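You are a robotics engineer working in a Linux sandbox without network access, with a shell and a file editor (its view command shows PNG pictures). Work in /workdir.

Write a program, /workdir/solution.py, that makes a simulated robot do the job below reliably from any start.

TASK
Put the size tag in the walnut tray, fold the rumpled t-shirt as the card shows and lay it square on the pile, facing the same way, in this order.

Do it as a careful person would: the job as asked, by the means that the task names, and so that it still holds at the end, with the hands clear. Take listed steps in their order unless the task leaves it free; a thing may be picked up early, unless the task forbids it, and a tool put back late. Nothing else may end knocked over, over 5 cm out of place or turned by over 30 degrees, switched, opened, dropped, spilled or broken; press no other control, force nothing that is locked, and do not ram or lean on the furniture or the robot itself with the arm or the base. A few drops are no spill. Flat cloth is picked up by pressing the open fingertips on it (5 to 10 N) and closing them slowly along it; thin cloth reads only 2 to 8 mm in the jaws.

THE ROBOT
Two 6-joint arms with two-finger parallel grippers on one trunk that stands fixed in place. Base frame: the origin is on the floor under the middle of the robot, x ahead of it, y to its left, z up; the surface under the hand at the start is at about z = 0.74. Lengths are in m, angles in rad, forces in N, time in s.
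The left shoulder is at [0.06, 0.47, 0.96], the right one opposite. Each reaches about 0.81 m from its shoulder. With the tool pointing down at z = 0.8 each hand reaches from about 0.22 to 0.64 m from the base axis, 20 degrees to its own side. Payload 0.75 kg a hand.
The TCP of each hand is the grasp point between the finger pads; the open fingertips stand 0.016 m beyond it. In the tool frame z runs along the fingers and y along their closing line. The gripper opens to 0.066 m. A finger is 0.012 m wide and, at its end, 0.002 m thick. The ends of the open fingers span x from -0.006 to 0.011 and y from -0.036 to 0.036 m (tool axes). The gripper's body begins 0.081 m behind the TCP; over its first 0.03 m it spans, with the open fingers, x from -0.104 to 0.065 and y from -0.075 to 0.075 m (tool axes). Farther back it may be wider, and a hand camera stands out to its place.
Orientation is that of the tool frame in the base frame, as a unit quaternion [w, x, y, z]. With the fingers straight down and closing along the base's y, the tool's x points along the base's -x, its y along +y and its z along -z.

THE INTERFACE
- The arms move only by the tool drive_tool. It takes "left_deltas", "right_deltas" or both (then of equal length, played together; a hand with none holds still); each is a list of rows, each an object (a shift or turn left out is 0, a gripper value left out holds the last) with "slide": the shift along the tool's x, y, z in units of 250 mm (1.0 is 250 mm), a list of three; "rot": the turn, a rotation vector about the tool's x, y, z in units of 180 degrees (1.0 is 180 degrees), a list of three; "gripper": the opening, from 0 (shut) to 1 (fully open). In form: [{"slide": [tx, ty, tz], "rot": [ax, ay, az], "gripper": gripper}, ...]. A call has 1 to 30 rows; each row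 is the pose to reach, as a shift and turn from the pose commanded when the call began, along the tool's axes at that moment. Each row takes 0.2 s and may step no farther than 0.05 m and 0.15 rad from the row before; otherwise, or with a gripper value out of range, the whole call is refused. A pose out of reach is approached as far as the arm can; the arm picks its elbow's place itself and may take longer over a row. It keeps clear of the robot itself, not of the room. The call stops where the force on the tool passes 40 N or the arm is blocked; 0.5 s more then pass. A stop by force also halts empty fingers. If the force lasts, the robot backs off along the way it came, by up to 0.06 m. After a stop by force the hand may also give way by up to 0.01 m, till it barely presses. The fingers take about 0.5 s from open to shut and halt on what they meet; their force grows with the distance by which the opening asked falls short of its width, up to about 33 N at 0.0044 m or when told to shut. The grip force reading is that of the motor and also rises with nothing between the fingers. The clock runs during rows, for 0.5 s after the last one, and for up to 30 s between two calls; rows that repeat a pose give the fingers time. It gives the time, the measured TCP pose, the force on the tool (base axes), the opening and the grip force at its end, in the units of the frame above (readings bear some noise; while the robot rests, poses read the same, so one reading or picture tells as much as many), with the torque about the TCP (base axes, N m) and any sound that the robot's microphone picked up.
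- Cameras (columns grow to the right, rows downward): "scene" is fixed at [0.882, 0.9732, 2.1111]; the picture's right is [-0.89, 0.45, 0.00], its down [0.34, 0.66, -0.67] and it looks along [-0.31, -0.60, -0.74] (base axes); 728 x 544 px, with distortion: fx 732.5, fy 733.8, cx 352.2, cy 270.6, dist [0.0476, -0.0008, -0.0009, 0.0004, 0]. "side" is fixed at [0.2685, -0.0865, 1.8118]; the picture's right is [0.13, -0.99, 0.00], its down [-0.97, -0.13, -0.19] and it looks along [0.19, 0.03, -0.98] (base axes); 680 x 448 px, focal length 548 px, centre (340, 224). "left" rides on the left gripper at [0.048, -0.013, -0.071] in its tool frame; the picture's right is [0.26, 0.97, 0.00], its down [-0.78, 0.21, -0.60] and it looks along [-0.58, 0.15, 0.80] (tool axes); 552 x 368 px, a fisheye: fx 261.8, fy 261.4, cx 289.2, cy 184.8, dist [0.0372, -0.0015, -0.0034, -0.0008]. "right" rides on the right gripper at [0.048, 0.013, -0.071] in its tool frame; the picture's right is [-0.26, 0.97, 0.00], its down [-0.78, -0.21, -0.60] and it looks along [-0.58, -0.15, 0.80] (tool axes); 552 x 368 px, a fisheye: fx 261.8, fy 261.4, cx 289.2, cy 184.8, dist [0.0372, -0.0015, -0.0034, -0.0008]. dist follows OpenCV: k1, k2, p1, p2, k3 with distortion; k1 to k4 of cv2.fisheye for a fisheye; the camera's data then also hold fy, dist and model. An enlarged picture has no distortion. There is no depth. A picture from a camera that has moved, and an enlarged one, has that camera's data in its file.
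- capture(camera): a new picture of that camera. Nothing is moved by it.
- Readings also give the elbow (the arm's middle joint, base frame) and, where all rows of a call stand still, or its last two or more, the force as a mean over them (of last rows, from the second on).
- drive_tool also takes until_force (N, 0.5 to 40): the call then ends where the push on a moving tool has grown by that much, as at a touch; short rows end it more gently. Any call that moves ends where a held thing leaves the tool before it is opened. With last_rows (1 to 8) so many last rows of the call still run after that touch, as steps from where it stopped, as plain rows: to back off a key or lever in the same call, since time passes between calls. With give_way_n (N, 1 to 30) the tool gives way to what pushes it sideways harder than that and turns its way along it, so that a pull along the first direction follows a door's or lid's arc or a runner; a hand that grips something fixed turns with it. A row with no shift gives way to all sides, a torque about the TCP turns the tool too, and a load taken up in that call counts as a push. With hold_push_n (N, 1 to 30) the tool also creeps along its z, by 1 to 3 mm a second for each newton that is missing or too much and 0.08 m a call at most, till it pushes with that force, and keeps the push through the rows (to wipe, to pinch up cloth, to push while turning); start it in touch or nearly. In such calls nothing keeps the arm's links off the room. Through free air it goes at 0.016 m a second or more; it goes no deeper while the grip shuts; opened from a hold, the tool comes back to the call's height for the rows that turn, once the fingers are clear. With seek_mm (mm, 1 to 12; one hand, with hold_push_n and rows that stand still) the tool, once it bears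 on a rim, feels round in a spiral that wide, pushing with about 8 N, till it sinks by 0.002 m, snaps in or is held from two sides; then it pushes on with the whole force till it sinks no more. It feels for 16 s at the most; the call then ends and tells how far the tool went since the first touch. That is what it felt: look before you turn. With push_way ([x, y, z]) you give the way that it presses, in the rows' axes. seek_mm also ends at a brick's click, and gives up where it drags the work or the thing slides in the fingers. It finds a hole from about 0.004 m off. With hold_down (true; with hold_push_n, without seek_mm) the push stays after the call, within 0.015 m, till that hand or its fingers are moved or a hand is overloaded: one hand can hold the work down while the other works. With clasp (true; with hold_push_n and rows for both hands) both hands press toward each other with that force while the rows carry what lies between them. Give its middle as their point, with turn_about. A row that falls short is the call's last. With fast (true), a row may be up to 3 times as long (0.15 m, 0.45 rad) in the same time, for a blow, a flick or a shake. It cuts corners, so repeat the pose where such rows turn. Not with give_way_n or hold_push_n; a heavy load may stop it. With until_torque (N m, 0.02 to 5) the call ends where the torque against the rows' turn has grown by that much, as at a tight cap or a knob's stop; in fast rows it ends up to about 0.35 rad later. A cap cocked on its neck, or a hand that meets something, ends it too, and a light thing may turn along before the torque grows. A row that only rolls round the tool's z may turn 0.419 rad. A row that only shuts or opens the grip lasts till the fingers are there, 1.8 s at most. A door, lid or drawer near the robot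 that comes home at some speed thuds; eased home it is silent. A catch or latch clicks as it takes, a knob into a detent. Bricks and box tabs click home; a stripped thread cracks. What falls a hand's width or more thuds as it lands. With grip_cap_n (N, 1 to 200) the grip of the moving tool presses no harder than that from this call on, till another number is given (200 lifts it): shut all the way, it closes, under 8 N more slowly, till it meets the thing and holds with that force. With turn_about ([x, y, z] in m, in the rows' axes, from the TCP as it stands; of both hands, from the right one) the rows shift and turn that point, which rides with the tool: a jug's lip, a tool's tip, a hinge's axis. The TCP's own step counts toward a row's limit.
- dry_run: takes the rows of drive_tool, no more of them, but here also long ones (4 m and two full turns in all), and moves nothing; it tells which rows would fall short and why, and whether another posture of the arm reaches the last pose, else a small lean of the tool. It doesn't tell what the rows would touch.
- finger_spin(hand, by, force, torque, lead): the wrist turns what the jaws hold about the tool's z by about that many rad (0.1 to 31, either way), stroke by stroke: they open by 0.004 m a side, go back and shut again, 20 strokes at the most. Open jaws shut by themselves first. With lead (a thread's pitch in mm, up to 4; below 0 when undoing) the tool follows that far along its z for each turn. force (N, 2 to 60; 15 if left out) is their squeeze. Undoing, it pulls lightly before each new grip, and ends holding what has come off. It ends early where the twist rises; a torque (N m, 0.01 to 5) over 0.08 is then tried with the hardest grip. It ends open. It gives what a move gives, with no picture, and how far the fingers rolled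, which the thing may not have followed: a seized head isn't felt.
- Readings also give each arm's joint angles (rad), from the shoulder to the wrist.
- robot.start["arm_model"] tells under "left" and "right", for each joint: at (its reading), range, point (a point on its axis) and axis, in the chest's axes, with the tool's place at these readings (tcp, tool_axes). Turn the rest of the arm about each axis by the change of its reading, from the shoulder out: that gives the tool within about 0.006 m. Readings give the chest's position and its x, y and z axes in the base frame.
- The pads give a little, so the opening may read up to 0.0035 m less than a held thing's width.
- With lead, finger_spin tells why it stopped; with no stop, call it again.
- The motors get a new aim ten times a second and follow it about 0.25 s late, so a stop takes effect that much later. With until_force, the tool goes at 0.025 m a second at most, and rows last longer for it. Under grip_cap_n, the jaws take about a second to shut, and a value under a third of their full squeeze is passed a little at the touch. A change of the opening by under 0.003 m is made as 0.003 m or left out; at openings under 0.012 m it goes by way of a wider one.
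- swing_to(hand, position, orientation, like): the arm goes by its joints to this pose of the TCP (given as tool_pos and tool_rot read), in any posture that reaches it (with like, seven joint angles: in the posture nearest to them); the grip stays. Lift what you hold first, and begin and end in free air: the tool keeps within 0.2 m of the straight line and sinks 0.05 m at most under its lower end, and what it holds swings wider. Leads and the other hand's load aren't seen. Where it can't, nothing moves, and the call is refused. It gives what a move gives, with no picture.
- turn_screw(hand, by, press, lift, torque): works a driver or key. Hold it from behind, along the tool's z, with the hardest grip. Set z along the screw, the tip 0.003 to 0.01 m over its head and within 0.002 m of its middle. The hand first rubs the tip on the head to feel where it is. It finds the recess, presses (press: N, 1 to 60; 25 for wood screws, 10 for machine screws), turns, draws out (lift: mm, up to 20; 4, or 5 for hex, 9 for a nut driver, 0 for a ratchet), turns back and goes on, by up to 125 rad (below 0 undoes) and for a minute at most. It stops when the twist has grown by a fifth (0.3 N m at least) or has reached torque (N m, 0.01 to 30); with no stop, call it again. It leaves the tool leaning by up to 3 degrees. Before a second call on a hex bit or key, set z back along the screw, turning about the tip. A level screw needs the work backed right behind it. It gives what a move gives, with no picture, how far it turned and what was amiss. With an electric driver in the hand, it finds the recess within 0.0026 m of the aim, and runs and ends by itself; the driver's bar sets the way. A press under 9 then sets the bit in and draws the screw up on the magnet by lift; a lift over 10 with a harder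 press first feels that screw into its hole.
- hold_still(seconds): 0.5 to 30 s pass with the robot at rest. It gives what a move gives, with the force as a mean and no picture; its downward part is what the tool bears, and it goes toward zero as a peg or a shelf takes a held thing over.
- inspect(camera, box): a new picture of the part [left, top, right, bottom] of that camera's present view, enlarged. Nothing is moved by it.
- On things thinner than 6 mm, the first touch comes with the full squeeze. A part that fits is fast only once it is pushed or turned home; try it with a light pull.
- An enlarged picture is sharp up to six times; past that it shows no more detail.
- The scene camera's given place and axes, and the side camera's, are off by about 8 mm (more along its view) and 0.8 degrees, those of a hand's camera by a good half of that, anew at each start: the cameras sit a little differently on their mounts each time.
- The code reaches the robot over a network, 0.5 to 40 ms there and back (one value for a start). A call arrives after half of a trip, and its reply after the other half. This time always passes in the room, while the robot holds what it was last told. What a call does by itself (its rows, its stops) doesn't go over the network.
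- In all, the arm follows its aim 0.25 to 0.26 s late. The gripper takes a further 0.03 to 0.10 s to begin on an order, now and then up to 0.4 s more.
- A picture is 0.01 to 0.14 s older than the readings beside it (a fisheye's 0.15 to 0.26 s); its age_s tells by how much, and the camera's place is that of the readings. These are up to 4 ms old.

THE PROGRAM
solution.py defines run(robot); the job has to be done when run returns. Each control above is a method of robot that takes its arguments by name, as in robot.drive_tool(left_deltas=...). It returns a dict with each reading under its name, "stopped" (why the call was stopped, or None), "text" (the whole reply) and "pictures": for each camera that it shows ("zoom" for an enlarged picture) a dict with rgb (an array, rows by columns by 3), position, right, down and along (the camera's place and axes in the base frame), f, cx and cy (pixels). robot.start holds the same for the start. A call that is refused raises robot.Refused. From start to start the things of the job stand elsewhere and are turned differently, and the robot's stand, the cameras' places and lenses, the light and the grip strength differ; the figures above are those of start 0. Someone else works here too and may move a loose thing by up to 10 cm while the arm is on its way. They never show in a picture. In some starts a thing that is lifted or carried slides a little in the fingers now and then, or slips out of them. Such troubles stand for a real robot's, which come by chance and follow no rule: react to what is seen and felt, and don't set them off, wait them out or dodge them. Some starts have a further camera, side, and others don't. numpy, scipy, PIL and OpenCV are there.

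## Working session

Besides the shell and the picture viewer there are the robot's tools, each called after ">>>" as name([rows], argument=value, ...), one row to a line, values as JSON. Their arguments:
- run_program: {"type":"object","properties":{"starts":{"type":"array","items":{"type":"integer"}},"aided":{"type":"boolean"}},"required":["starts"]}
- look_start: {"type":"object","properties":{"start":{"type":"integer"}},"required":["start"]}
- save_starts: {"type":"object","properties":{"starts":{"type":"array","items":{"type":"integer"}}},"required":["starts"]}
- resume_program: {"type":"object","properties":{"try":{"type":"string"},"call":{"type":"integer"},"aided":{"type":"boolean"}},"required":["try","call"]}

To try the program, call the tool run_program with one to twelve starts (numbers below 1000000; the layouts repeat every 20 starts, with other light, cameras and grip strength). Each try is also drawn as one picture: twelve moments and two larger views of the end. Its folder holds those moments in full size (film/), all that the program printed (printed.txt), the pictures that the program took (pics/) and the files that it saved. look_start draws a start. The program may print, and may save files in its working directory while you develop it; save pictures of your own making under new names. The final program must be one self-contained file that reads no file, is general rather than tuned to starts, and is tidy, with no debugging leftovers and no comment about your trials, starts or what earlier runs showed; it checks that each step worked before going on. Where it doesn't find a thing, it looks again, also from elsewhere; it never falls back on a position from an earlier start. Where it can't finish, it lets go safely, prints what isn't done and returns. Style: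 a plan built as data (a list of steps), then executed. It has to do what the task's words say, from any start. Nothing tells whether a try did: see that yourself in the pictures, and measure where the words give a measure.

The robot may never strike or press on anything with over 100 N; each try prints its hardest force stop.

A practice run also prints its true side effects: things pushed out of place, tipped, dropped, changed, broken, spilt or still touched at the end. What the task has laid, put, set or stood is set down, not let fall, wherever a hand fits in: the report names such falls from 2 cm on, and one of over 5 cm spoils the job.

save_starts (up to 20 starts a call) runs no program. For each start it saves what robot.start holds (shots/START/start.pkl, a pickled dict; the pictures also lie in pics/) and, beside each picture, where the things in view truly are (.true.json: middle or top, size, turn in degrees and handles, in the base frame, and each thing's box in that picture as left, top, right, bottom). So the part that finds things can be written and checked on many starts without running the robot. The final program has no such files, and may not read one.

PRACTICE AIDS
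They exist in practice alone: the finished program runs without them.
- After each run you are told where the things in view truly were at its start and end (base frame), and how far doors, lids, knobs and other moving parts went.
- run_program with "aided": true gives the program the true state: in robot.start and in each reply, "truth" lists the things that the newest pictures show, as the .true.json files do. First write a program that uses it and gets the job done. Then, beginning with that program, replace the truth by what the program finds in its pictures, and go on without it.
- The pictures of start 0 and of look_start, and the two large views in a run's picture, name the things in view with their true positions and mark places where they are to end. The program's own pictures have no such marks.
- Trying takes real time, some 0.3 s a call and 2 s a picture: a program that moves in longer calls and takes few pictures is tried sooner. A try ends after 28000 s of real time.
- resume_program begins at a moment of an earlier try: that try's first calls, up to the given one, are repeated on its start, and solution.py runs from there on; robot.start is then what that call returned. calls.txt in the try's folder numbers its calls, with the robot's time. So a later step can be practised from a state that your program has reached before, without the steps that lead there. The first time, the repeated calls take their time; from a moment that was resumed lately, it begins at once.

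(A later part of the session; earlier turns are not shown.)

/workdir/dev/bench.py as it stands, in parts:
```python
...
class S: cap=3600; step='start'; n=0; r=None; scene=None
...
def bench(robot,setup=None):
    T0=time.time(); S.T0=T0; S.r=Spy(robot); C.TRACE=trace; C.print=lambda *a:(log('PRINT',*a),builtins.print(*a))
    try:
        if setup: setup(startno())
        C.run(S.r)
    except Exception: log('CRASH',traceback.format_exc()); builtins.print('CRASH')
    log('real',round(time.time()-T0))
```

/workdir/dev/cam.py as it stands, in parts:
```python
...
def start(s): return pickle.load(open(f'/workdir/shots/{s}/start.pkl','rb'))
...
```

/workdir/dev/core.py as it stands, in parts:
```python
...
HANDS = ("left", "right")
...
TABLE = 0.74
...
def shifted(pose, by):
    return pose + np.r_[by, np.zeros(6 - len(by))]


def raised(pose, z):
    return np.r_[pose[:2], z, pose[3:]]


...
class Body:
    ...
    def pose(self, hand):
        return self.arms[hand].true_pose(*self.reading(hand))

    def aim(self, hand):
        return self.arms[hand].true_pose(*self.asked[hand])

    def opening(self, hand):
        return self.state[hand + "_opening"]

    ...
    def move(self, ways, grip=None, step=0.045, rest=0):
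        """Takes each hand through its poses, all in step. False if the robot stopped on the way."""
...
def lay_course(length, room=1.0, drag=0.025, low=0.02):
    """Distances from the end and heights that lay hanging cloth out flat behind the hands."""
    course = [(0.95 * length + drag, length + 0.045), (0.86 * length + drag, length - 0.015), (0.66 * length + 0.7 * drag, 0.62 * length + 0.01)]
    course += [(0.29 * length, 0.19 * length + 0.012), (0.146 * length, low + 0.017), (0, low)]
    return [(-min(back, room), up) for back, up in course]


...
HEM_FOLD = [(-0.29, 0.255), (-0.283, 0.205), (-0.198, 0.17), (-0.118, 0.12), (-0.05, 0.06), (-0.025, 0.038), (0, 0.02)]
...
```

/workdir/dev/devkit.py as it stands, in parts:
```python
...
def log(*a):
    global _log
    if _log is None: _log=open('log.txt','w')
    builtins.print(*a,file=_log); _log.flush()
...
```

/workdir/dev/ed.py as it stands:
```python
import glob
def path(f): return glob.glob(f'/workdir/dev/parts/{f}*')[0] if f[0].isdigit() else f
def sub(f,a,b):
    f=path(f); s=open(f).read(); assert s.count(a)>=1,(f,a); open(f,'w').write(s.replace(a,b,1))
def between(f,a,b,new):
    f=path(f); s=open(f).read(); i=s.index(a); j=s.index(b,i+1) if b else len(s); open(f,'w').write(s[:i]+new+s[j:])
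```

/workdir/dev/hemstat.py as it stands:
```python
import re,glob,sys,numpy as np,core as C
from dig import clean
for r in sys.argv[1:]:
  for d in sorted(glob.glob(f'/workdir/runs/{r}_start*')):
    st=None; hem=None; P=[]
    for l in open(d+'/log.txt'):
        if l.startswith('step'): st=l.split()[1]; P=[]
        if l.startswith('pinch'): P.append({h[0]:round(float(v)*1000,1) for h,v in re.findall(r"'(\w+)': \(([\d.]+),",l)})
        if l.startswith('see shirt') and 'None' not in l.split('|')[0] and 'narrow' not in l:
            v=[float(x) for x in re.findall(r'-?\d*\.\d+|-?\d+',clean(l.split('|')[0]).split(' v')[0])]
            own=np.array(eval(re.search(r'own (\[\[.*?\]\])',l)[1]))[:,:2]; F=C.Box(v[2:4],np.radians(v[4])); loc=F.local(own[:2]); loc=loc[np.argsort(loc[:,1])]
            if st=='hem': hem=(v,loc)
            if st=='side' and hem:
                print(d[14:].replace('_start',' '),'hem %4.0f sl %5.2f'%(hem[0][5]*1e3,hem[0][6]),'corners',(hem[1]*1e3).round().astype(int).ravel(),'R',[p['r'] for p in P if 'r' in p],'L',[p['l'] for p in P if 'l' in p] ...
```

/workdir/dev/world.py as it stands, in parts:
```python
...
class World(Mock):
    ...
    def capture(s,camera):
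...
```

```bash
cd /workdir/dev; cat > exp029.py <<'E'
import sys; sys.path.insert(0,'/workdir/dev')
import numpy as np, core as C
from core import *
from bench import bench, S, log
from exp025 import zoom
import exp028
V={'A':(lay_course(0.21,drag=0.05),0.04),'B':(HEM_FOLD,0.04),'S':(HEM_FOLD,0.02),
   'E':([(-0.25,0.255),(-0.24,0.205),(-0.165,0.17),(-0.095,0.12),(-0.04,0.06),(-0.02,0.038),(0,0.02)],0.04),
   'C':([(-0.29,0.255),(-0.28,0.2),(-0.215,0.145),(-0.14,0.09),(-0.08,0.05),(-0.035,0.032),(0,0.02)],0.04),
   'F':([(-0.29,0.255),(-0.29,0.215),(-0.19,0.19),(-0.11,0.15),(-0.05,0.09),(-0.02,0.045),(0,0.02)],0.04)}
def note(body,name):
    S.r.capture(camera='side'); T=S.r.T.get('shirt'); x=np.mean([body.pose(h)[0] for h in HANDS]); y=np.mean([body.pose(h)[1] for h in HANDS])
    if T and 'own_corners' in T:
        c=np.array(T['own_corners'])[:2]; c=c[np.argsort(-c[:,1])]
        log('hemvar',name,*(1000*np.r_[x-c[0,0],c[0,1]-y,x-c[1,0],c[1,1]-y,x-T['neck'][0]]).round().astype(int),[round(body.opening(h),4) for h in HANDS])
def setup(k):
    exp028.setup(k); rng=np.random.default_rng(k); old=C.drape; S.hems=0
    def drape(body,end,line,toward,crs,*a,**kw):
        old(body,end,line,toward,crs,*a,**kw)
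        if crs is not C.HEM_FOLD: return
        S.hems+=1; note(body,'first')
        if S.hems>1 or k%2: return
        base={h:body.aim(h) for h in HANDS}
        for name in list(rng.permutation(list('AASECF')))+['B']:
            pts,step=V[name]
            P=lambda pts:{h:[raised(shifted(base[h],o*toward),TABLE+u) for o,u in pts] for h in HANDS}
            try:
                body.move(P([(0,0.075),(-0.03,0.15),(-0.09,0.245),(-0.145,0.27),pts[0]]),step=0.04,rest=2)
                ok=body.move(P(pts),step=step)
                if not ok: body.move(P(pts[-2:]),step=step)
            except Failed as e: log('FAILED',e); continue
            note(body,name+('' if ok else '!'))
    C.drape=drape
S.cap=4200
def run(robot): bench(robot,setup)
E
sed -n 1,80p world.py | cut -c1-220
```

```text
"""kinematic stand-in with a drawn table: checks reach, row limits and the flow of the plan in every layout"""
import sys,os,pickle,json,glob,numpy as np,cv2,time
sys.path.insert(0,'/workdir/dev')
import core as C, bench as Bn, devkit
from mock import Mock,Refused
from core import Box,vec,way
EDGE={0:.198,1:.243,2:.192,3:.17,4:.297,5:.21,6:.177,7:.198,8:.195,9:.297,10:.297,11:.183,12:.249,13:.204,14:.25,15:.2,16:.21,17:.24,18:.18,19:.297}
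HALF=np.array([(-.415,0),(-.415,.155),(-.17,.155),(-.175,.185),(-.09,.235),(-.025,.13),(-.003,.068),(.0135,.054),(0,0)])
HEAP=np.array([(-.104,.057),(-.06,.0),(-.06,-.05),(-.027,-.114),(.02,-.07),(.08,-.03),(.09,.04),(.05,.1),(-.03,.075)])
def inpoly(P,xy):
    o=P.min(0)-0.01; m=np.zeros((np.ceil((P.max(0)+0.01-o)/0.001)).astype(int),np.uint8); cv2.fillPoly(m,[np.int32((P-o)[:,::-1]/0.001)],1)
    i=((xy-o)/0.001+0.5).astype(int); ok=(i>=0).all(-1)&(i<m.shape).all(-1); r=np.zeros(len(xy),bool); r[ok]=m[i[ok,0],i[ok,1]]>0; return r
class World(Mock):
    def __init__(s,k):
        Mock.__init__(s,'022_start13'); T={}
        for f in glob.glob(f'/workdir/shots/{k%20}/pics/*.true.json'):
            T.update(devkit.things(json.load(open(f))))
        g=lambda n,o,size:Box(T[n]['centre'][:2],np.radians(T[n]['yaw']+o),size)
        s.tag=g('size tag',0,C.TAG_SIZE); s.pile=g('top',90,C.PILE_SIZE) if 'top' in T else Box(s.tag.middle+[0.024,-0.005],s.tag.angle+1.5,C.PILE_SIZE); s.tray=g('walnut tray',0,(.13,.13)) if 'walnut tray' in T else Box
        s.heap=vec(*T['shirt']['centre'][:2]); s.edge=EDGE[k%20]; s.shirt=None; s.held={}; s.rays={}; s.home=(s.pile,s.tray)
        c=[t for n,t in T.items() if n.startswith('foldin')]; s.card=Box(c[0]['centre'][:2],np.radians(c[0]['yaw']+90),(0.16,0.43)) if c else Box((s.edge+0.58,0),0,(0.16,0.43))
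    def state(s):
        d=Mock.state(s)
        for h in C.HANDS: p=s.pose[h][0].copy(); p[2]=max(p[2],0.757); d[h+'_tool_pos']=p
        return d
    def hand(s,h): p=C.pose_of(*s.pose[h]); return Box(p[:2]+0.016*p[4:],p[3],(0,0)),p[2]
    def drive_tool(s,**k):
        before={h:s.hand(h) for h in C.HANDS}; g0=dict(s.g); Mock.drive_tool(s,**k)
        follow=lambda B,a,b:B.moved(b.world(*a.local(B.middle)),B.angle+C.wrap(b.angle-a.angle))
        for h in C.HANDS:
            (a,za),(b,zb)=before[h],s.hand(h); what=s.held.get(h)
            if what in('tag','tray'): s.tag=follow(s.tag,a,b)
            if what=='tray': s.tray=follow(s.tray,a,b)
            if s.g[h]>0.06 and za<0.768 and zb<0.768 and Bn.S.step in('fetch','pile') and s.pile.distance(a.middle)<0.03 and a.middle@(b.middle-a.middle)<s.pile.middle@(b.middle-a.middle):
                on=s.shirt and s.shirt[1]=='lay'
                if on: s.shirt=(follow(s.shirt[0],a,b),'lay')
                s.pile=follow(s.pile,a,b)
            if s.g[h]<0.004 and not what and zb<0.82: s.held[h]='tag' if s.tag.distance(b.middle)<-0.008 else 'tray' if abs(s.tray.distance(b.middle)+0.004)<0.012 else 'cloth'
            elif s.g[h]>0.004 and what and s.g[h]!=g0[h]:
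                del s.held[h]
                if what=='cloth' and h=='right':
                    L=s.hand('left')[0].middle; m=(L+b.middle)/2; ang=C.heading(L-b.middle); st=Bn.S.step
                    if st=='spread': s.ns=getattr(s,'ns',0)+1; s.shirt=(Box(m-(0.345 if s.ns==1 else 0.39)*way(0),np.pi+0.15*(s.ns==1),(0,0)),st if s.ns==1 else 'spread2')
                    if st=='hem': s.shirt=(Box(m-0.2*way(0),np.pi,(0,0)),st)
                    if st=='side': s.shirt=(Box(b.middle+[0.07,-0.04],-np.pi/2,(0,0)),st)
                    if st=='lay': F=Box(m,ang-np.pi,(0,0)); s.shirt=(F.moved(F.world(0.11,-0.08)),st)
            if h in s.held: s.g[h]={'tag':0.038,'tray':0.006,'cloth':0.005}[s.held[h]]
        return s.state()
    def inspect(s,camera,box): return {'pictures':{}}
    def capture(s,camera):
        v=[v for v in s.V if v.hand==camera][0]; p,R=s.state()[camera+'_tool_pos'],s.pose[camera][1]; ax=v.mount_axes@R.T; pos=p+R@v.mount_place; F=s.field[camera]
        if camera not in s.rays: s.rays[camera]=v.rays(np.argwhere(F)[:,::-1])
        d=s.rays[camera]@ax; d[:,2]=np.minimum(d[:,2],-0.05); hit=lambda z:pos[:2]+d[:,:2]*((z-pos[2])/d[:,2])[:,None]
        col=np.zeros((len(d),3)); col[:]=(180,165,135); xy=hit(0.74); col[xy[:,0]<s.edge]=(85,85,85); col[s.card.distance(xy)<0]=(190,190,190); G=(55,110,70)
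        def pr(F,xy): m=np.nonzero(np.abs(xy-F.middle).max(1)<0.2)[0]; w=C.print_model(F.local(xy[m]))[:,None]; col[m]=col[m]*(1-w)+w*vec(230,225,200)
        def shirt(z):
            F,st=s.shirt; H=HALF.copy(); H[:,0]=np.maximum(H[:,0],-0.35 if st=='spread' else -0.41 if st=='spread2' else -0.205); P=np.r_[H,H[::-1]*[1,-1]]; P[:,1]=np.clip(P[:,1],-0.095 if st in('side','lay') else -1,0.0
            xy=hit(z); col[inpoly(F.world(*P.T),xy)]=G; pr(F,xy)
        if s.shirt is None: col[inpoly(HEAP+s.heap,hit(0.745))]=G
        elif s.shirt[1]!='lay': shirt(0.745)
        col[s.tray.distance(hit(0.758))<0]=(95,68,55); col[s.pile.distance(hit(0.765))<0]=G; pr(s.pile.moved(s.pile.world(0.104,0)),hit(0.782))
        if s.shirt and s.shirt[1]=='lay': shirt(0.8)
        xy=hit(0.8 if s.pile.distance(s.tag.middle)<0 else 0.76); col[s.tag.distance(xy)<0]=(205,172,125); l=s.tag.local(xy); col[(abs(l[:,0])<0.029)&(abs(l[:,1])<0.011)&(l[:,0]%0.008<0.005)]=(70,55,40)
        rgb=v.rgb.copy(); rgb[F]=col
        return {'pictures':{camera:dict(rgb=rgb,position=pos,right=ax[0],down=ax[1],along=ax[2],f=v.focal[0],fy=v.focal[1],cx=v.centre[0],cy=v.centre[1],dist=v.lens[3::-1])}}
if __name__=='__main__':
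    import builtins
    SETUP=__import__(os.environ['EXP']).setup if 'EXP' in os.environ else None
    for k in map(int,sys.argv[1:]):
        d=f'/tmp/world_start{k}'; os.makedirs(d,exist_ok=True); os.chdir(d); w=World(k); devkit._log=None; Bn.S.n=0
        C.calibrate=lambda *a:None; cf=C.clear_field; C.clear_field=lambda V:w.field[V[0].hand]; t=time.time(); Bn.bench(w,SETUP); C.clear_field=cf
        L=open('log.txt').read().split('\n'); print(k,'t',round(w.t),'cpu',round(time.time()-t),' '.join(l.split()[1]+('' if 'True' in l else '!') for l in L if l.startswith('result')),'| off',(1000*(w.pile.middle-w.home
        if any('CRASH' in l for l in L): print('\n'.join(L[-9:]))
```

```bash
cd /workdir/dev; (EXP=exp029 OMP_NUM_THREADS=1 python3 world.py 0 4 > /tmp/w0.txt 2>&1 &  EXP=exp029 OMP_NUM_THREADS=1 python3 world.py 10 7 > /tmp/w1.txt 2>&1; wait); sleep 5; tail -n 30 /tmp/w0.txt /tmp/w1.txt | cut -c1-250
```

```text
==> /tmp/w0.txt <==
CRASH
0 t 106 cpu 25 survey pass stow clear spread | off [0. 0.] [  9. 146.]
  File "/workdir/dev/devkit.py", line 23, in g
    o=f(**k); s.T.update(things(o.get('truth')))
  File "/workdir/dev/world.py", line 51, in capture
    v=[v for v in s.V if v.hand==camera][0]; p,R=s.state()[camera+'_tool_pos'],s.pose[camera][1]; ax=v.mount_axes@R.T; pos=p+R@v.mount_place; F=s.field[camera]
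      ~~~~~~~~~~~~~~~~~~~~~~~~~~~~~~~~~~^^^
IndexError: list index out of range

real 25

CRASH
4 t 103 cpu 27 survey pass stow clear spread | off [0. 0.] [-0. 71.]
  File "/workdir/dev/devkit.py", line 23, in g
    o=f(**k); s.T.update(things(o.get('truth')))
  File "/workdir/dev/world.py", line 51, in capture
    v=[v for v in s.V if v.hand==camera][0]; p,R=s.state()[camera+'_tool_pos'],s.pose[camera][1]; ax=v.mount_axes@R.T; pos=p+R@v.mount_place; F=s.field[camera]
      ~~~~~~~~~~~~~~~~~~~~~~~~~~~~~~~~~~^^^
IndexError: list index out of range

real 27


==> /tmp/w1.txt <==
CRASH
10 t 102 cpu 24 survey pass stow clear spread | off [0. 0.] [ -0. 151.]
  File "/workdir/dev/devkit.py", line 23, in g
    o=f(**k); s.T.update(things(o.get('truth')))
  File "/workdir/dev/world.py", line 51, in capture
    v=[v for v in s.V if v.hand==camera][0]; p,R=s.state()[camera+'_tool_pos'],s.pose[camera][1]; ax=v.mount_axes@R.T; pos=p+R@v.mount_place; F=s.field[camera]
      ~~~~~~~~~~~~~~~~~~~~~~~~~~~~~~~~~~^^^
IndexError: list index out of range

real 24

CRASH
7 t 104 cpu 28 survey pass stow clear spread | off [0. 0.] [ 0. 40.]
  File "/workdir/dev/devkit.py", line 23, in g
    o=f(**k); s.T.update(things(o.get('truth')))
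  File "/workdir/dev/world.py", line 51, in capture
    v=[v for v in s.V if v.hand==camera][0]; p,R=s.state()[camera+'_tool_pos'],s.pose[camera][1]; ax=v.mount_axes@R.T; pos=p+R@v.mount_place; F=s.field[camera]
      ~~~~~~~~~~~~~~~~~~~~~~~~~~~~~~~~~~^^^
IndexError: list index out of range

real 28
```

```bash
cd /workdir/dev; python3 - <<'E'
from ed import *
sub('world.py',"    def capture(s,camera):\n","    def capture(s,camera):\n        if camera not in C.HANDS: return {'pictures':{}}\n")
sub('exp029.py',"S.r.capture(camera='side');","S.r.capture(camera='side' if 'side' in S.r.start.get('pictures',{}) else 'scene');")
E
(EXP=exp029 OMP_NUM_THREADS=1 python3 world.py 0 4 5 > /tmp/w0.txt 2>&1 &  EXP=exp029 OMP_NUM_THREADS=1 python3 world.py 10 7 19 > /tmp/w1.txt 2>&1; wait); sleep 10; tail -n 30 /tmp/w0.txt /tmp/w1.txt | cut -c1-250; grep -h FAILED /tmp/world_start*/log.txt
```

```text
==> /tmp/w0.txt <==
The job is done.
0 t 345 cpu 66 survey pass stow clear spread hem side fetch! fetch lay pile! pile tray park | off [-6. 15.] [-0.  0.]
The job is done.
4 t 340 cpu 61 survey pass stow clear spread hem side fetch! fetch lay pile! pile tray park | off [0. 0.] [-0.  0.]
The job is done.
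5 t 335 cpu 51 survey pass stow clear spread hem side fetch! fetch lay pile! pile tray park | off [-0. -0.] [-0. -0.]

==> /tmp/w1.txt <==
The job is done.
10 t 312 cpu 60 survey pass stow clear spread hem side fetch! fetch lay pile tray park | off [3. 2.] [0. 0.]
The job is done.
7 t 352 cpu 64 survey pass stow clear spread hem side fetch! fetch lay pile! pile! pile tray park | off [-0. -0.] [0. 0.]
The job is done.
19 t 334 cpu 52 survey pass stow clear spread hem side fetch! fetch lay pile! pile tray park | off [-0. -0.] [-0. -0.]
```

```bash
cd /workdir/dev; cp core.py core_029.py; cp exp029.py /workdir/solution.py
```

```text
(no output)
```

>>> run_program(starts=[200,202,204,208,210,216,201,205,209,213,217,219], aided=true)

```text
start 200: the program ran to its end; ended at 431 s after 263 calls; force stops 1, the hardest at 40 N; side effects: none; picture: runs/029_start200/film.png
truly, at the start (base frame, m): size tag middle [0.476, -0.416, 0.791], turned -61.0 degrees; walnut tray top [0.371, 0.249, 0.745], turned -74.0 degrees; rumpled green t-shirt middle [0.363, 0.039, 0.773], its own corners (two of the hem, then the upper outer ends) [[0.317, -0.043, 0.742], [0.282, 0.13, 0.745], [0.353, 0.107, 0.741], [0.368, 0.018, 0.741]], the middle of its top edge [0.375, 0.106, 0.742], 18% lying open; walnut tray middle [0.371, 0.249, 0.751], turned -74.0 degrees; folded green t-shirt middle [0.501, -0.411, 0.771], turned -66.0 degrees; folded green t-shirt middle [0.508, -0.404, 0.75], turned -68.0 degrees
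truly, at the end (base frame, m): size tag middle [0.368, 0.257, 0.754], turned 108.0 degrees; walnut tray top [0.367, 0.253, 0.745], turned -72.0 degrees; rumpled green t-shirt middle [0.488, -0.41, 0.792], its own corners (two of the hem, then the upper outer ends) [[0.578, -0.35, 0.783], [0.57, -0.375, 0.783], [0.498, -0.374, 0.783], [0.527, -0.453, 0.791]], the middle of its top edge [0.579, -0.35, 0.797], 28% lying open; walnut tray middle [0.367, 0.253, 0.751], turned -72.0 degrees; folded green t-shirt middle [0.497, -0.403, 0.771], turned -66.0 degrees
The job is done.

start 202: the program ran to its end; ended at 361 s after 216 calls; force stops 0; side effects: none; picture: runs/029_start202/film.png
truly, at the start (base frame, m): size tag middle [0.398, -0.316, 0.791], turned -54.0 degrees; walnut tray top [0.437, 0.401, 0.745], turned -106.0 degrees; rumpled green t-shirt middle [0.441, 0.088, 0.773], its own corners (two of the hem, then the upper outer ends) [[0.366, 0.03, 0.742], [0.4, 0.203, 0.745], [0.457, 0.155, 0.741], [0.437, 0.067, 0.741]], the middle of its top edge [0.477, 0.145, 0.742], 18% lying open; folded green t-shirt middle [0.422, -0.307, 0.771], turned -59.0 degrees; folded green t-shirt middle [0.427, -0.302, 0.75], turned -61.0 degrees; walnut tray middle [0.437, 0.401, 0.751], turned -106.0 degrees
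truly, at the end (base frame, m): size tag middle [0.429, 0.397, 0.754], turned -16.0 degrees; walnut tray top [0.437, 0.401, 0.745], turned -106.0 degrees; rumpled green t-shirt middle [0.4, -0.321, 0.792], its own corners (two of the hem, then the upper outer ends) [[0.497, -0.27, 0.783], [0.505, -0.319, 0.783], [0.397, -0.291, 0.783], [0.449, -0.349, 0.791]], the middle of its top edge [0.497, -0.276, 0.79], 29% lying open; walnut tray middle [0.437, 0.401, 0.751], turned -106.0 degrees; folded green t-shirt middle [0.408, -0.316, 0.771], turned -71.0 degrees; folded green t-shirt middle [0.42, -0.308, 0.75], turned -70.0 degrees
The job is done.

start 204: the program ran to its end; ended at 431 s after 255 calls; force stops 1, the hardest at 40 N; side effects: none; picture: runs/029_start204/film.png
truly, at the start (base frame, m): size tag middle [0.543, -0.336, 0.791], turned -91.0 degrees; walnut tray top [0.498, 0.335, 0.745], turned -127.0 degrees; rumpled green t-shirt middle [0.561, 0.097, 0.773], its own corners (two of the hem, then the upper outer ends) [[0.5, 0.025, 0.742], [0.5, 0.202, 0.745], [0.566, 0.165, 0.741], [0.562, 0.075, 0.741]], the middle of its top edge [0.587, 0.159, 0.742], 19% lying open; folded green t-shirt middle [0.568, -0.344, 0.771], turned -95.0 degrees; walnut tray middle [0.498, 0.335, 0.751], turned -127.0 degrees; folded green t-shirt middle [0.577, -0.346, 0.75], turned -98.0 degrees
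truly, at the end (base frame, m): size tag middle [0.49, 0.333, 0.754], turned 142.0 degrees; walnut tray top [0.493, 0.338, 0.745], turned -129.0 degrees; rumpled green t-shirt middle [0.561, -0.336, 0.793], its own corners (two of the hem, then the upper outer ends) [[0.664, -0.326, 0.783], [0.663, -0.385, 0.783], [0.573, -0.323, 0.783], [0.568, -0.369, 0.787]], the middle of its top edge [0.673, -0.325, 0.803], 30% lying open; walnut tray middle [0.493, 0.338, 0.751], turned -129.0 degrees; folded green t-shirt middle [0.56, -0.325, 0.771], turned -93.0 degrees; folded green t-shirt middle [0.569, -0.321, 0.75], turned -91.0 degrees
The job is done.

start 208: the program ran to its end; ended at 418 s after 252 calls; force stops 0; side effects: none; picture: runs/029_start208/film.png
truly, at the start (base frame, m): size tag middle [0.501, -0.35, 0.791], turned -86.0 degrees; walnut tray top [0.351, 0.353, 0.745], turned -79.0 degrees; rumpled green t-shirt middle [0.443, 0.085, 0.773], its own corners (two of the hem, then the upper outer ends) [[0.364, 0.033, 0.742], [0.412, 0.203, 0.745], [0.465, 0.15, 0.741], [0.437, 0.064, 0.741]], the middle of its top edge [0.484, 0.139, 0.742], 18% lying open; walnut tray middle [0.351, 0.353, 0.751], turned -79.0 degrees
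truly, at the end (base frame, m): size tag middle [0.352, 0.352, 0.754], turned -172.0 degrees; walnut tray top [0.358, 0.356, 0.745], turned -81.0 degrees; rumpled green t-shirt middle [0.51, -0.353, 0.793], its own corners (two of the hem, then the upper outer ends) [[0.624, -0.31, 0.786], [0.594, -0.376, 0.783], [0.524, -0.32, 0.783], [0.527, -0.389, 0.797]], the middle of its top edge [0.619, -0.349, 0.786], 29% lying open; walnut tray middle [0.358, 0.356, 0.751], turned -81.0 degrees; folded green t-shirt middle [0.518, -0.353, 0.771], turned -92.0 degrees; folded green t-shirt middle [0.525, -0.349, 0.75], turned -92.0 degrees
The job is done.

start 210: the program ran to its end; ended at 474 s after 307 calls; force stops 0; side effects: none; picture: runs/029_start210/film.png
truly, at the start (base frame, m): size tag middle [0.53, -0.365, 0.791], turned -96.0 degrees; walnut tray top [0.402, 0.24, 0.745], turned -79.0 degrees; rumpled green t-shirt middle [0.545, -0.029, 0.773], its own corners (two of the hem, then the upper outer ends) [[0.492, -0.108, 0.742], [0.47, 0.067, 0.745], [0.54, 0.039, 0.741], [0.548, -0.051, 0.741]], the middle of its top edge [0.562, 0.036, 0.742], 18% lying open; walnut tray middle [0.402, 0.24, 0.751], turned -79.0 degrees; folded green t-shirt middle [0.553, -0.374, 0.771], turned -101.0 degrees; folded green t-shirt middle [0.563, -0.377, 0.75], turned -103.0 degrees
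truly, at the end (base frame, m): size tag middle [0.39, 0.248, 0.754], turned -78.0 degrees; walnut tray top [0.391, 0.248, 0.745], turned -78.0 degrees; rumpled green t-shirt middle [0.603, -0.364, 0.803], its own corners (two of the hem, then the upper outer ends) [[0.664, -0.368, 0.802], [0.698, -0.43, 0.787], [0.675, -0.322, 0.782], [0.617, -0.36, 0.805]], the middle of its top edge [0.694, -0.358, 0.794], 20% lying open; walnut tray middle [0.391, 0.248, 0.751], turned -78.0 degrees
Trying to put the size tag in the tray: the size tag was missed.
Trying to fold the other side in and lay the shirt square on the pile: the shirt is not to be seen.
Not done: fold the other side in and lay the shirt square on the pile.

start 216: the program ran to its end; ended at 430 s after 243 calls; force stops 0; side effects: none; picture: runs/029_start216/film.png
truly, at the start (base frame, m): size tag middle [0.379, -0.529, 0.791], turned -82.0 degrees; walnut tray top [0.451, 0.214, 0.745], turned -74.0 degrees; rumpled green t-shirt middle [0.516, -0.103, 0.773], its own corners (two of the hem, then the upper outer ends) [[0.48, -0.19, 0.742], [0.425, -0.022, 0.745], [0.498, -0.036, 0.741], [0.523, -0.123, 0.741]], the middle of its top edge [0.52, -0.035, 0.742], 18% lying open; folded green t-shirt middle [0.404, -0.533, 0.771], turned -87.0 degrees; folded green t-shirt middle [0.415, -0.527, 0.75], turned -89.0 degrees; walnut tray middle [0.451, 0.214, 0.751], turned -74.0 degrees
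truly, at the end (base frame, m): size tag middle [0.449, 0.222, 0.754], turned -73.0 degrees; walnut tray top [0.447, 0.218, 0.745], turned -73.0 degrees; rumpled green t-shirt middle [0.404, -0.533, 0.793], its own corners (two of the hem, then the upper outer ends) [[0.491, -0.504, 0.783], [0.508, -0.563, 0.783], [0.458, -0.506, 0.783], [0.411, -0.568, 0.8]], the middle of its top edge [0.51, -0.51, 0.788], 28% lying open; walnut tray middle [0.447, 0.218, 0.751], turned -73.0 degrees
The job is done.

start 201: the program ran to its end; ended at 332 s after 210 calls; force stops 0; side effects: none; picture: runs/029_start201/film.png
truly, at the start (base frame, m): size tag middle [0.428, -0.279, 0.791], turned -91.0 degrees; walnut tray top [0.458, 0.407, 0.745], turned -74.0 degrees; rumpled green t-shirt middle [0.498, 0.158, 0.773], its own corners (two of the hem, then the upper outer ends) [[0.445, 0.079, 0.742], [0.424, 0.255, 0.745], [0.493, 0.226, 0.741], [0.5, 0.136, 0.741]], the middle of its top edge [0.515, 0.223, 0.742], 18% lying open; folded green t-shirt middle [0.452, -0.286, 0.771], turned -95.0 degrees; folded green t-shirt middle [0.462, -0.289, 0.75], turned -98.0 degrees; walnut tray middle [0.458, 0.407, 0.751], turned -74.0 degrees
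truly, at the end (base frame, m): size tag middle [0.452, 0.403, 0.754], turned -164.0 degrees; walnut tray top [0.458, 0.407, 0.745], turned -74.0 degrees; rumpled green t-shirt middle [0.442, -0.274, 0.793], its own corners (two of the hem, then the upper outer ends) [[0.556, -0.251, 0.783], [0.536, -0.294, 0.783], [0.454, -0.233, 0.783], [0.473, -0.317, 0.793]], the middle of its top edge [0.547, -0.264, 0.789], 28% lying open; walnut tray middle [0.458, 0.407, 0.751], turned -74.0 degrees; folded green t-shirt middle [0.454, -0.268, 0.771], turned -87.0 degrees; folded green t-shirt middle [0.464, -0.268, 0.75], turned -88.0 degrees
The job is done.

start 205: the program ran to its end; ended at 390 s after 237 calls; force stops 0; side effects: none; picture: runs/029_start205/film.png
truly, at the start (base frame, m): size tag middle [0.429, -0.423, 0.791], turned -105.0 degrees; walnut tray top [0.339, 0.183, 0.745], turned -120.0 degrees; rumpled green t-shirt middle [0.489, -0.126, 0.773], its own corners (two of the hem, then the upper outer ends) [[0.433, -0.202, 0.742], [0.42, -0.026, 0.745], [0.488, -0.057, 0.741], [0.491, -0.147, 0.741]], the middle of its top edge [0.509, -0.062, 0.742], 18% lying open; walnut tray middle [0.339, 0.183, 0.751], turned -120.0 degrees; folded green t-shirt middle [0.451, -0.436, 0.771], turned -109.0 degrees; folded green t-shirt middle [0.46, -0.433, 0.75], turned -112.0 degrees
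truly, at the end (base frame, m): size tag middle [0.334, 0.179, 0.754], turned -151.0 degrees; walnut tray top [0.335, 0.191, 0.745], turned -120.0 degrees; rumpled green t-shirt middle [0.448, -0.435, 0.793], its own corners (two of the hem, then the upper outer ends) [[0.527, -0.453, 0.788], [0.53, -0.516, 0.783], [0.474, -0.411, 0.783], [0.458, -0.485, 0.79]], the middle of its top edge [0.558, -0.469, 0.786], 29% lying open; walnut tray middle [0.335, 0.191, 0.751], turned -120.0 degrees
The job is done.

start 209: the program ran to its end; ended at 592 s after 358 calls; force stops 3, the hardest at 40 N; side effects: none; picture: runs/029_start209/film.png
truly, at the start (base frame, m): size tag middle [0.524, -0.396, 0.791], turned -105.0 degrees; walnut tray top [0.559, 0.411, 0.745], turned -56.0 degrees; rumpled green t-shirt middle [0.578, 0.055, 0.773], its own corners (two of the hem, then the upper outer ends) [[0.523, -0.022, 0.742], [0.508, 0.155, 0.745], [0.576, 0.124, 0.741], [0.58, 0.034, 0.741]], the middle of its top edge [0.598, 0.12, 0.742], 18% lying open; walnut tray middle [0.559, 0.411, 0.751], turned -56.0 degrees
truly, at the end (base frame, m): size tag middle [0.554, 0.408, 0.754], turned -146.0 degrees; walnut tray top [0.559, 0.411, 0.745], turned -56.0 degrees; rumpled green t-shirt middle [0.54, -0.4, 0.794], its own corners (two of the hem, then the upper outer ends) [[0.638, -0.408, 0.79], [0.619, -0.429, 0.783], [0.572, -0.375, 0.783], [0.549, -0.448, 0.791]], the middle of its top edge [0.652, -0.406, 0.79], 27% lying open; walnut tray middle [0.559, 0.411, 0.751], turned -56.0 degrees
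Trying to fold one side and sleeve in: the cloth could not be lifted.
The job is done.

start 213: the program ran to its end; ended at 389 s after 257 calls; force stops 0; side effects: none; picture: runs/029_start213/film.png
truly, at the start (base frame, m): size tag middle [0.394, -0.37, 0.791], turned -67.0 degrees; walnut tray top [0.341, 0.335, 0.745], turned -58.0 degrees; rumpled green t-shirt middle [0.482, 0.085, 0.773], its own corners (two of the hem, then the upper outer ends) [[0.461, -0.008, 0.742], [0.379, 0.149, 0.745], [0.454, 0.147, 0.741], [0.493, 0.066, 0.741]], the middle of its top edge [0.476, 0.152, 0.742], 18% lying open; walnut tray middle [0.341, 0.335, 0.751], turned -58.0 degrees; folded green t-shirt middle [0.419, -0.367, 0.771], turned -72.0 degrees; folded green t-shirt middle [0.428, -0.357, 0.75], turned -74.0 degrees
truly, at the end (base frame, m): size tag middle [0.347, 0.342, 0.754], turned -59.0 degrees; walnut tray top [0.345, 0.34, 0.745], turned -58.0 degrees; rumpled green t-shirt middle [0.415, -0.367, 0.796], its own corners (two of the hem, then the upper outer ends) [[0.47, -0.286, 0.794], [0.496, -0.391, 0.79], [0.431, -0.34, 0.782], [0.433, -0.397, 0.787]], the middle of its top edge [0.534, -0.32, 0.795], 30% lying open; walnut tray middle [0.345, 0.34, 0.751], turned -58.0 degrees; folded green t-shirt middle [0.408, -0.37, 0.771], turned -73.0 degrees; folded green t-shirt middle [0.42, -0.362, 0.75], turned -75.0 degrees
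Trying to put the size tag in the tray: the size tag was missed.
The job is done.

start 217: the program ran to its end; ended at 362 s after 226 calls; force stops 0; side effects: none; picture: runs/029_start217/film.png
truly, at the start (base frame, m): size tag middle [0.47, -0.451, 0.791], turned -99.0 degrees; walnut tray top [0.367, 0.094, 0.745], turned -105.0 degrees; rumpled green t-shirt middle [0.552, -0.068, 0.773], its own corners (two of the hem, then the upper outer ends) [[0.522, -0.158, 0.742], [0.456, 0.006, 0.745], [0.53, -0.003, 0.741], [0.561, -0.088, 0.741]], the middle of its top edge [0.552, -0.001, 0.742], 19% lying open; walnut tray middle [0.367, 0.094, 0.751], turned -105.0 degrees; folded green t-shirt middle [0.493, -0.462, 0.771], turned -103.0 degrees; folded green t-shirt middle [0.502, -0.463, 0.75], turned -106.0 degrees
truly, at the end (base frame, m): size tag middle [0.363, 0.1, 0.754], turned -106.0 degrees; walnut tray top [0.359, 0.097, 0.745], turned -105.0 degrees; rumpled green t-shirt middle [0.48, -0.46, 0.793], its own corners (two of the hem, then the upper outer ends) [[0.561, -0.483, 0.785], [0.534, -0.515, 0.783], [0.477, -0.444, 0.782], [0.498, -0.502, 0.788]], the middle of its top edge [0.605, -0.49, 0.792], 30% lying open; walnut tray middle [0.359, 0.097, 0.751], turned -105.0 degrees
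The job is done.

start 219: the program ran to its end; ended at 463 s after 272 calls; force stops 0; side effects: none; picture: runs/029_start219/film.png
truly, at the start (base frame, m): size tag middle [0.489, -0.399, 0.791], turned -88.0 degrees; walnut tray top [0.429, 0.316, 0.745], turned -91.0 degrees; rumpled green t-shirt middle [0.527, -0.002, 0.773], its own corners (two of the hem, then the upper outer ends) [[0.48, -0.084, 0.742], [0.447, 0.09, 0.745], [0.518, 0.066, 0.741], [0.531, -0.023, 0.741]], the middle of its top edge [0.54, 0.064, 0.742], 18% lying open; walnut tray middle [0.429, 0.316, 0.751], turned -91.0 degrees; folded green t-shirt middle [0.514, -0.405, 0.771], turned -92.0 degrees; folded green t-shirt middle [0.524, -0.404, 0.75], turned -95.0 degrees
truly, at the end (base frame, m): size tag middle [0.425, 0.321, 0.754], turned 0.0 degrees; walnut tray top [0.428, 0.32, 0.745], turned -90.0 degrees; rumpled green t-shirt middle [0.508, -0.407, 0.794], its own corners (two of the hem, then the upper outer ends) [[0.602, -0.371, 0.785], [0.582, -0.434, 0.783], [0.512, -0.405, 0.782], [0.527, -0.437, 0.797]], the middle of its top edge [0.635, -0.401, 0.795], 31% lying open; walnut tray middle [0.428, 0.32, 0.751], turned -90.0 degrees
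The job is done.
```

```bash
cd /workdir/dev; grep -H hemvar /workdir/runs/029_start*/log.txt | sed 's/.*start//; s/\/log.txt:hemvar//' | sort -k2,2 -k1,1; python3 hemstat.py 029; python3 pushstat.py 029; for d in /workdir/runs/029_start*; do echo -n "${d##*start}: "; awk '/^step/{st=$2} /^push /{printf " | %s:", st} /^skim/{printf " %s", $2} /STOP/{if(st=="pile"||st=="fetch")printf " S"}' $d/log.txt; echo; done
```

```text
200 A 159 154 209 -137 208 [0.0025, 0.0019]
200 A 176 143 176 -140 208 [0.0025, 0.0022]
202 A 188 122 166 -176 196 [0.0036, 0.0032]
202 A 191 122 171 -176 196 [0.0036, 0.0032]
204 A 140 110 187 -151 199 [0.0024, 0.0026]
204 A 155 109 156 -148 201 [0.0024, 0.0026]
208 A 172 153 194 -137 192 [0.0026, 0.0035]
208 A 185 144 190 -147 195 [0.0026, 0.0035]
210 A 147 127 150 -149 197 [0.0023, 0.0023]
210 A 195 136 192 -160 203 [0.0021, 0.0026]
216 A 189 151 198 -165 202 [0.0032, 0.0041]
216 A 199 147 199 -162 203 [0.0032, 0.0038]
200 B 169 160 190 -139 210 [0.0025, 0.0019]
202 B 193 126 174 -178 198 [0.0036, 0.0032]
204 B 191 147 203 -161 199 [0.0024, 0.0026]
208 B 186 143 189 -149 196 [0.0026, 0.0035]
210 B 203 137 196 -169 201 [0.0021, 0.0023]
216 B 199 150 201 -165 206 [0.003, 0.0041]
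200 C 159 153 163 -124 210 [0.0025, 0.0021]
202 C 204 125 189 -169 195 [0.0036, 0.0032]
204 C 193 149 204 -161 199 [0.0024, 0.0026]
208 C 186 146 198 -145 194 [0.0026, 0.0032]
210 C 199 137 195 -161 201 [0.0021, 0.0023]
216 C 189 154 196 -161 203 [0.0035, 0.0038]
200 E 164 160 196 -133 206 [0.0025, 0.0022]
202 E 189 128 172 -176 197 [0.0036, 0.0032]
204 E 179 140 191 -145 198 [0.0024, 0.0026]
208 E 173 151 197 -140 194 [0.0026, 0.0035]
210 E 201 135 189 -163 203 [0.0021, 0.0023]
216 E 184 147 197 -158 204 [0.0032, 0.0038]
200 F 184 164 224 -141 213 [0.0025, 0.0019]
202 F 193 128 176 -177 197 [0.0036, 0.0032]
204 F 184 150 200 -155 201 [0.0024, 0.0026]
208 F 188 143 197 -149 195 [0.0026, 0.0035]
210 F 204 137 194 -166 199 [0.0021, 0.0023]
216 F 201 150 199 -167 206 [0.003, 0.0038]
200 S 178 160 195 -140 208 [0.0025, 0.0022]
202 S 189 126 191 -172 197 [0.0036, 0.0032]
204 S 184 103 202 -149 200 [0.0024, 0.0026]
208 S 187 144 197 -146 196 [0.0026, 0.0032]
210 S 178 139 191 -148 201 [0.0023, 0.0023]
216 S 200 150 201 -166 205 [0.0032, 0.0041]
200 first 190 177 222 -117 200 [0.0029, 0.0022]
201 first 187 77 173 -145 183 [0.0025, 0.0025]
202 first 195 106 181 -164 196 [0.0036, 0.0029]
204 first 175 138 195 -146 200 [0.0024, 0.0026]
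205 first 169 116 177 -166 206 [0.0024, 0.0028]
208 first 172 155 196 -133 195 [0.0029, 0.0038]
209 first 173 137 195 -149 195 [0.003, 0.0033]
209 first 207 166 213 -150 190 [0.0026, 0.0036]
210 first 171 135 189 -145 202 [0.0023, 0.0023]
213 first 168 135 140 -141 221 [0.002, 0.0025]
216 first 199 135 197 -158 201 [0.0035, 0.0041]
217 first 173 138 180 -161 212 [0.0016, 0.0027]
219 first 185 147 159 -146 214 [0.0025, 0.0021]
029 200 hem -201 sl  0.06 corners [ -35 -159    1  140] R [6.1] L [5.8] -> -206 sl  0.05 [-41 -17  14 148]
029 201 hem -198 sl  0.01 corners [ -1 -86  -3 137] R [6.4] L [7.4] -> -201 sl -0.02 [ -3 -77  13 159]
029 202 hem -204 sl -0.05 corners [  -6 -136  -15  168] R [5.0] L [6.8] -> -205 sl -0.01 [  4 -50  19 170]
029 204 hem -195 sl -0.00 corners [  -2 -150   28  156] R [6.0] L [5.8] -> -196 sl -0.01 [ -5 -28  20 174]
029 205 hem -209 sl -0.05 corners [ -31 -116  -25  166] R [6.8] L [4.0] -> -211 sl -0.07 [ -6 -69 -29 172]
029 208 hem -206 sl -0.01 corners [  -7 -147    4  147] R [5.8] L [6.4] -> -205 sl -0.00 [ -9 -49  12 128]
029 209 hem -202 sl  0.08 corners [ -31 -150   11  135] R [7.3] L [7.3] -> -206 sl -0.01 [-15 -34   4 152]
029 210 hem -198 sl  0.00 corners [   1 -130   -2  176] R [3.9, 5.7] L [6.0] -> -203 sl -0.06 [  8 -58 -11 182]
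029 213 hem -203 sl -0.00 corners [ -27 -142  -46  134] R [6.2] L [4.5] -> -204 sl  0.04 [-26 -96 -10  94]
029 216 hem -208 sl  0.01 corners [   0 -163   14  153] R [5.4] L [6.2] -> -215 sl -0.02 [  0 -59 -10 105]
029 217 hem -208 sl -0.01 corners [ -29 -136  -17  162] R [6.7] L [4.6] -> -214 sl -0.05 [-26 -79 -22 182]
029 219 hem -207 sl -0.04 corners [ -11 -151  -32  138] R [6.9] L [3.7, 3.7, 6.2] -> -215 sl -0.02 [-16 -45  -7 140]
029 200 fetch r f 5 len 0.07 spin   -0 err   -7   -6    3 shear   1  -3 dz -4 stops 0
029 200 fetch r f 1 len 0.30 spin  -46 err    1   -2    2 shear   1 -15 dz 1 stops 0
029 200 pile r f 3 len 0.31 spin   40 err   -7   -5   -2 shear   2  15 dz 0 stops 0
029 200 pile r f 0 len 0.05 spin    2 err    1   -1    1 shear -11  -6 dz 1 stops 0
029 201 fetch r f 2 len 0.07 spin    0 err   -3   -6    3 shear   0   4 dz -6 stops 0
029 201 fetch r f 1 len 0.17 spin  -16 err    2    3    3 shear  -3 -12 dz 0 stops 0
029 201 pile l f 3 len 0.13 spin   21 err   -1    1   -1 shear   6  12 dz 1 stops 0
029 201 pile r f 4 len 0.06 spin   -5 err   -1    8    4 shear  -3  -1 dz 1 stops 0
029 202 fetch r f 3 len 0.04 spin    0 err    1    3    1 shear   0   0 dz -3 stops 0
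029 202 fetch r f 1 len 0.22 spin  -46 err   -5    6    3 shear   5 -18 dz 2 stops 0
029 202 pile r f 3 len 0.19 spin   34 err  -12  -12   -3 shear   2  21 dz -6 stops 0
029 204 fetch r f 5 len 0.19 spin    4 err   -3   -2    4 shear   7   3 dz -4 stops 0
029 204 fetch r f 1 len 0.12 spin  -16 err    1    4    3 shear  -2 -15 dz -1 stops 0
029 204 pile r f 3 len 0.04 spin   -6 err   -5   -1   -1 shear   2  11 dz -1 stops 0
029 204 pile r f 4 len 0.25 spin   13 err   -5    8    3 shear  -7   7 dz -5 stops 1
029 205 fetch r f 2 len 0.07 spin    0 err    0   -5    3 shear  -1  -1 dz -6 stops 0
029 205 fetch r f 1 len 0.30 spin   -1 err    6    4    3 shear   0 -13 dz -1 stops 0
029 205 pile l f 3 len 0.04 spin    6 err    0    4   -2 shear   1  -0 dz -2 stops 0
029 205 pile r f 4 len 0.10 spin    0 err   -6   10    1 shear  -3   1 dz -6 stops 0
029 205 pile r f 3 len 0.23 spin  -10 err    3   -4   -2 shear  -1   8 dz -4 stops 0
029 208 fetch r f 5 len 0.16 spin   -0 err   -8   -4    5 shear   5   2 dz -5 stops 0
029 208 fetch r f 1 len 0.16 spin  -22 err    3    1    3 shear  -5 -16 dz 1 stops 0
029 208 pile r f 3 len 0.10 spin   -0 err   -6   -6   -2 shear   3   9 dz -5 stops 0
029 208 pile r f 4 len 0.20 spin   16 err   -6   -3   -2 shear  -6   7 dz -5 stops 0
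029 209 fetch r f 1 len 0.10 spin   -0 err    0   -2    3 shear  -1 -14 dz 1 stops 0
029 209 fetch r f 5 len 0.26 spin   -1 err  -14  -22   13 shear   1   2 dz -5 stops 0
029 209 fetch r f 1 len 0.03 spin   -5 err    1   -5    3 shear  -1  -3 dz -1 stops 0
029 209 pile r f 3 len 0.04 spin   -6 err   -3   -3   -1 shear   2   7 dz -4 stops 0
029 209 pile r f 4 len 0.29 spin   -9 err    6   11   13 shear  -3  -1 dz -5 stops 0
029 210 fetch r f 1 len 0.07 spin  -11 err    2    6    2 shear  -4  -6 dz -3 stops 0
029 210 fetch r f 5 len 0.24 spin    2 err   17   14  -17 shear  -4   3 dz 2 stops 0
029 210 pile r f 4 len 0.29 spin   16 err   -3   10    5 shear -35  18 dz -3 stops 0
029 213 fetch r f 1 len 0.25 spin  -36 err   -4    5    3 shear   0 -20 dz 4 stops 0
029 213 pile r f 3 len 0.26 spin   33 err  -11  -10   -1 shear   3  18 dz -6 stops 0
029 216 fetch r f 1 len 0.42 spin  -21 err   -6    7    3 shear  -4 -17 dz 6 stops 0
029 216 pile r f 3 len 0.42 spin   18 err    0   -5   -3 shear   6  14 dz -6 stops 0
029 217 fetch r f 2 len 0.10 spin   16 err   -1   -2    2 shear   2   9 dz -8 stops 0
029 217 fetch r f 1 len 0.34 spin  -22 err   -9    9    4 shear  -4 -20 dz 0 stops 0
029 217 pile r f 3 len 0.19 spin   -0 err   -6   -2   -1 shear   4   9 dz -5 stops 0
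029 217 pile r f 4 len 0.22 spin    2 err   -1   -3    0 shear  -3  -1 dz -3 stops 0
029 219 fetch r f 1 len 0.13 spin  -21 err   -5    5    3 shear  -4  -9 dz -2 stops 0
029 219 fetch r f 5 len 0.20 spin    2 err   -1   -9    6 shear   3  -4 dz -7 stops 0
029 219 pile r f 3 len 0.28 spin   10 err   -2   -2   -1 shear   1   8 dz -4 stops 0
029 219 pile r f 0 len 0.09 spin    1 err    1   -2    2 shear -10   1 dz -1 stops 0
200:  | fetch: 19 0 1 5 3 3 3 | fetch: 18 6 1 2 4 5 7 | pile: 12 4 3 10 3 5 8 | pile: 19 11 6 6 7 7 6
201:  | fetch: 17 2 1 1 1 1 1 | fetch: 18 9 7 7 8 7 7 | pile: 18 8 5 4 4 4 4 | pile: 19 8 2 2 3 6 8
202:  | fetch: 19 12 7 6 5 4 4 | fetch: 18 7 1 2 4 5 5 | pile: 23 12 -1 8 0 0 0
204:  | fetch: 18 6 0 5 7 2 3 | fetch: 17 10 7 7 7 8 7 | pile: 18 9 7 0 5 0 4 | pile: 19 6 1 1 1 2 2 S
205:  | fetch: 17 1 1 1 1 1 1 | fetch: 16 12 8 4 7 9 6 | pile: 18 10 7 7 7 6 6 | pile: 20 10 0 0 1 1 1 | pile: 19 3 0 1 2 3 3
208:  | fetch: 18 7 0 1 1 2 1 | fetch: 16 13 8 4 6 7 11 | pile: 16 9 7 2 8 3 8 | pile: 19 12 3 2 2 2 2
209:  | fetch: 16 12 7 7 6 7 6 | fetch: 12 0 0 1 1 1 1 | fetch: 16 11 7 7 7 6 6 | pile: 18 3 2 2 2 12 8 | pile: 17 4 6 3 3 3 3
210:  | fetch: 19 9 8 6 6 4 3 | fetch: 4 11 18 4 2 6 9 | pile: 19 -1 0 9 1 2 3
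213:  | fetch: 16 8 1 4 5 5 6 | pile: 18 9 6 6 0 1 1
216:  | fetch: 16 7 3 4 5 5 8 | pile: 15 13 8 6 0 1 2
217:  | fetch: 20 10 6 -1 0 0 -1 | fetch: 17 12 6 4 5 5 7 | pile: 15 9 4 10 2 1 2 | pile: 17 10 3 3 4 4 4
219:  | fetch: 17 12 7 2 3 4 3 | fetch: 19 1 0 0 0 0 0 | pile: 14 14 8 1 1 1 2 | pile: 19 11 7 7 6 7 7
```

```bash
cd /workdir/dev; for d in /workdir/runs/029_start*; do echo "${d##*start}: $(awk '/^result/{printf "%s%s ", $2, ($3=="True"?"":"!")}' $d/log.txt)"; done; python3 pk.py 029 'lay' 200 201 202 204 205 208 209 210 213 216 217 219 >/dev/null; python3 pk.py 029 'lay$' 200 201 202 204 205 208 209 210 213 216 217 219
```

```text
200: survey pass stow clear spread hem side fetch! fetch lay pile! pile tray park 
201: survey pass stow clear spread hem side fetch! fetch lay pile! pile tray park 
202: survey pass stow clear spread hem side fetch! fetch lay pile tray park 
204: survey pass stow clear spread hem side fetch! fetch lay pile! pile tray park 
205: survey pass stow clear spread hem side fetch! fetch lay pile! pile! pile tray park 
208: survey pass stow clear spread hem side fetch! fetch lay pile! pile tray park 
209: survey pass stow clear spread hem side! spread! spread! spread! spread! spread! spread hem side fetch! fetch! fetch lay pile! pile tray park 
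210: survey pass stow! stow clear spread hem side fetch! fetch lay! pile tray park 
213: survey pass stow! pass stow clear spread hem side fetch lay pile tray park 
216: survey pass stow clear spread! spread hem side fetch lay pile tray park 
217: survey pass stow clear spread hem side fetch! fetch lay pile! pile tray park 
219: survey pass stow clear spread! spread hem side fetch! fetch lay pile! pile tray park 
```

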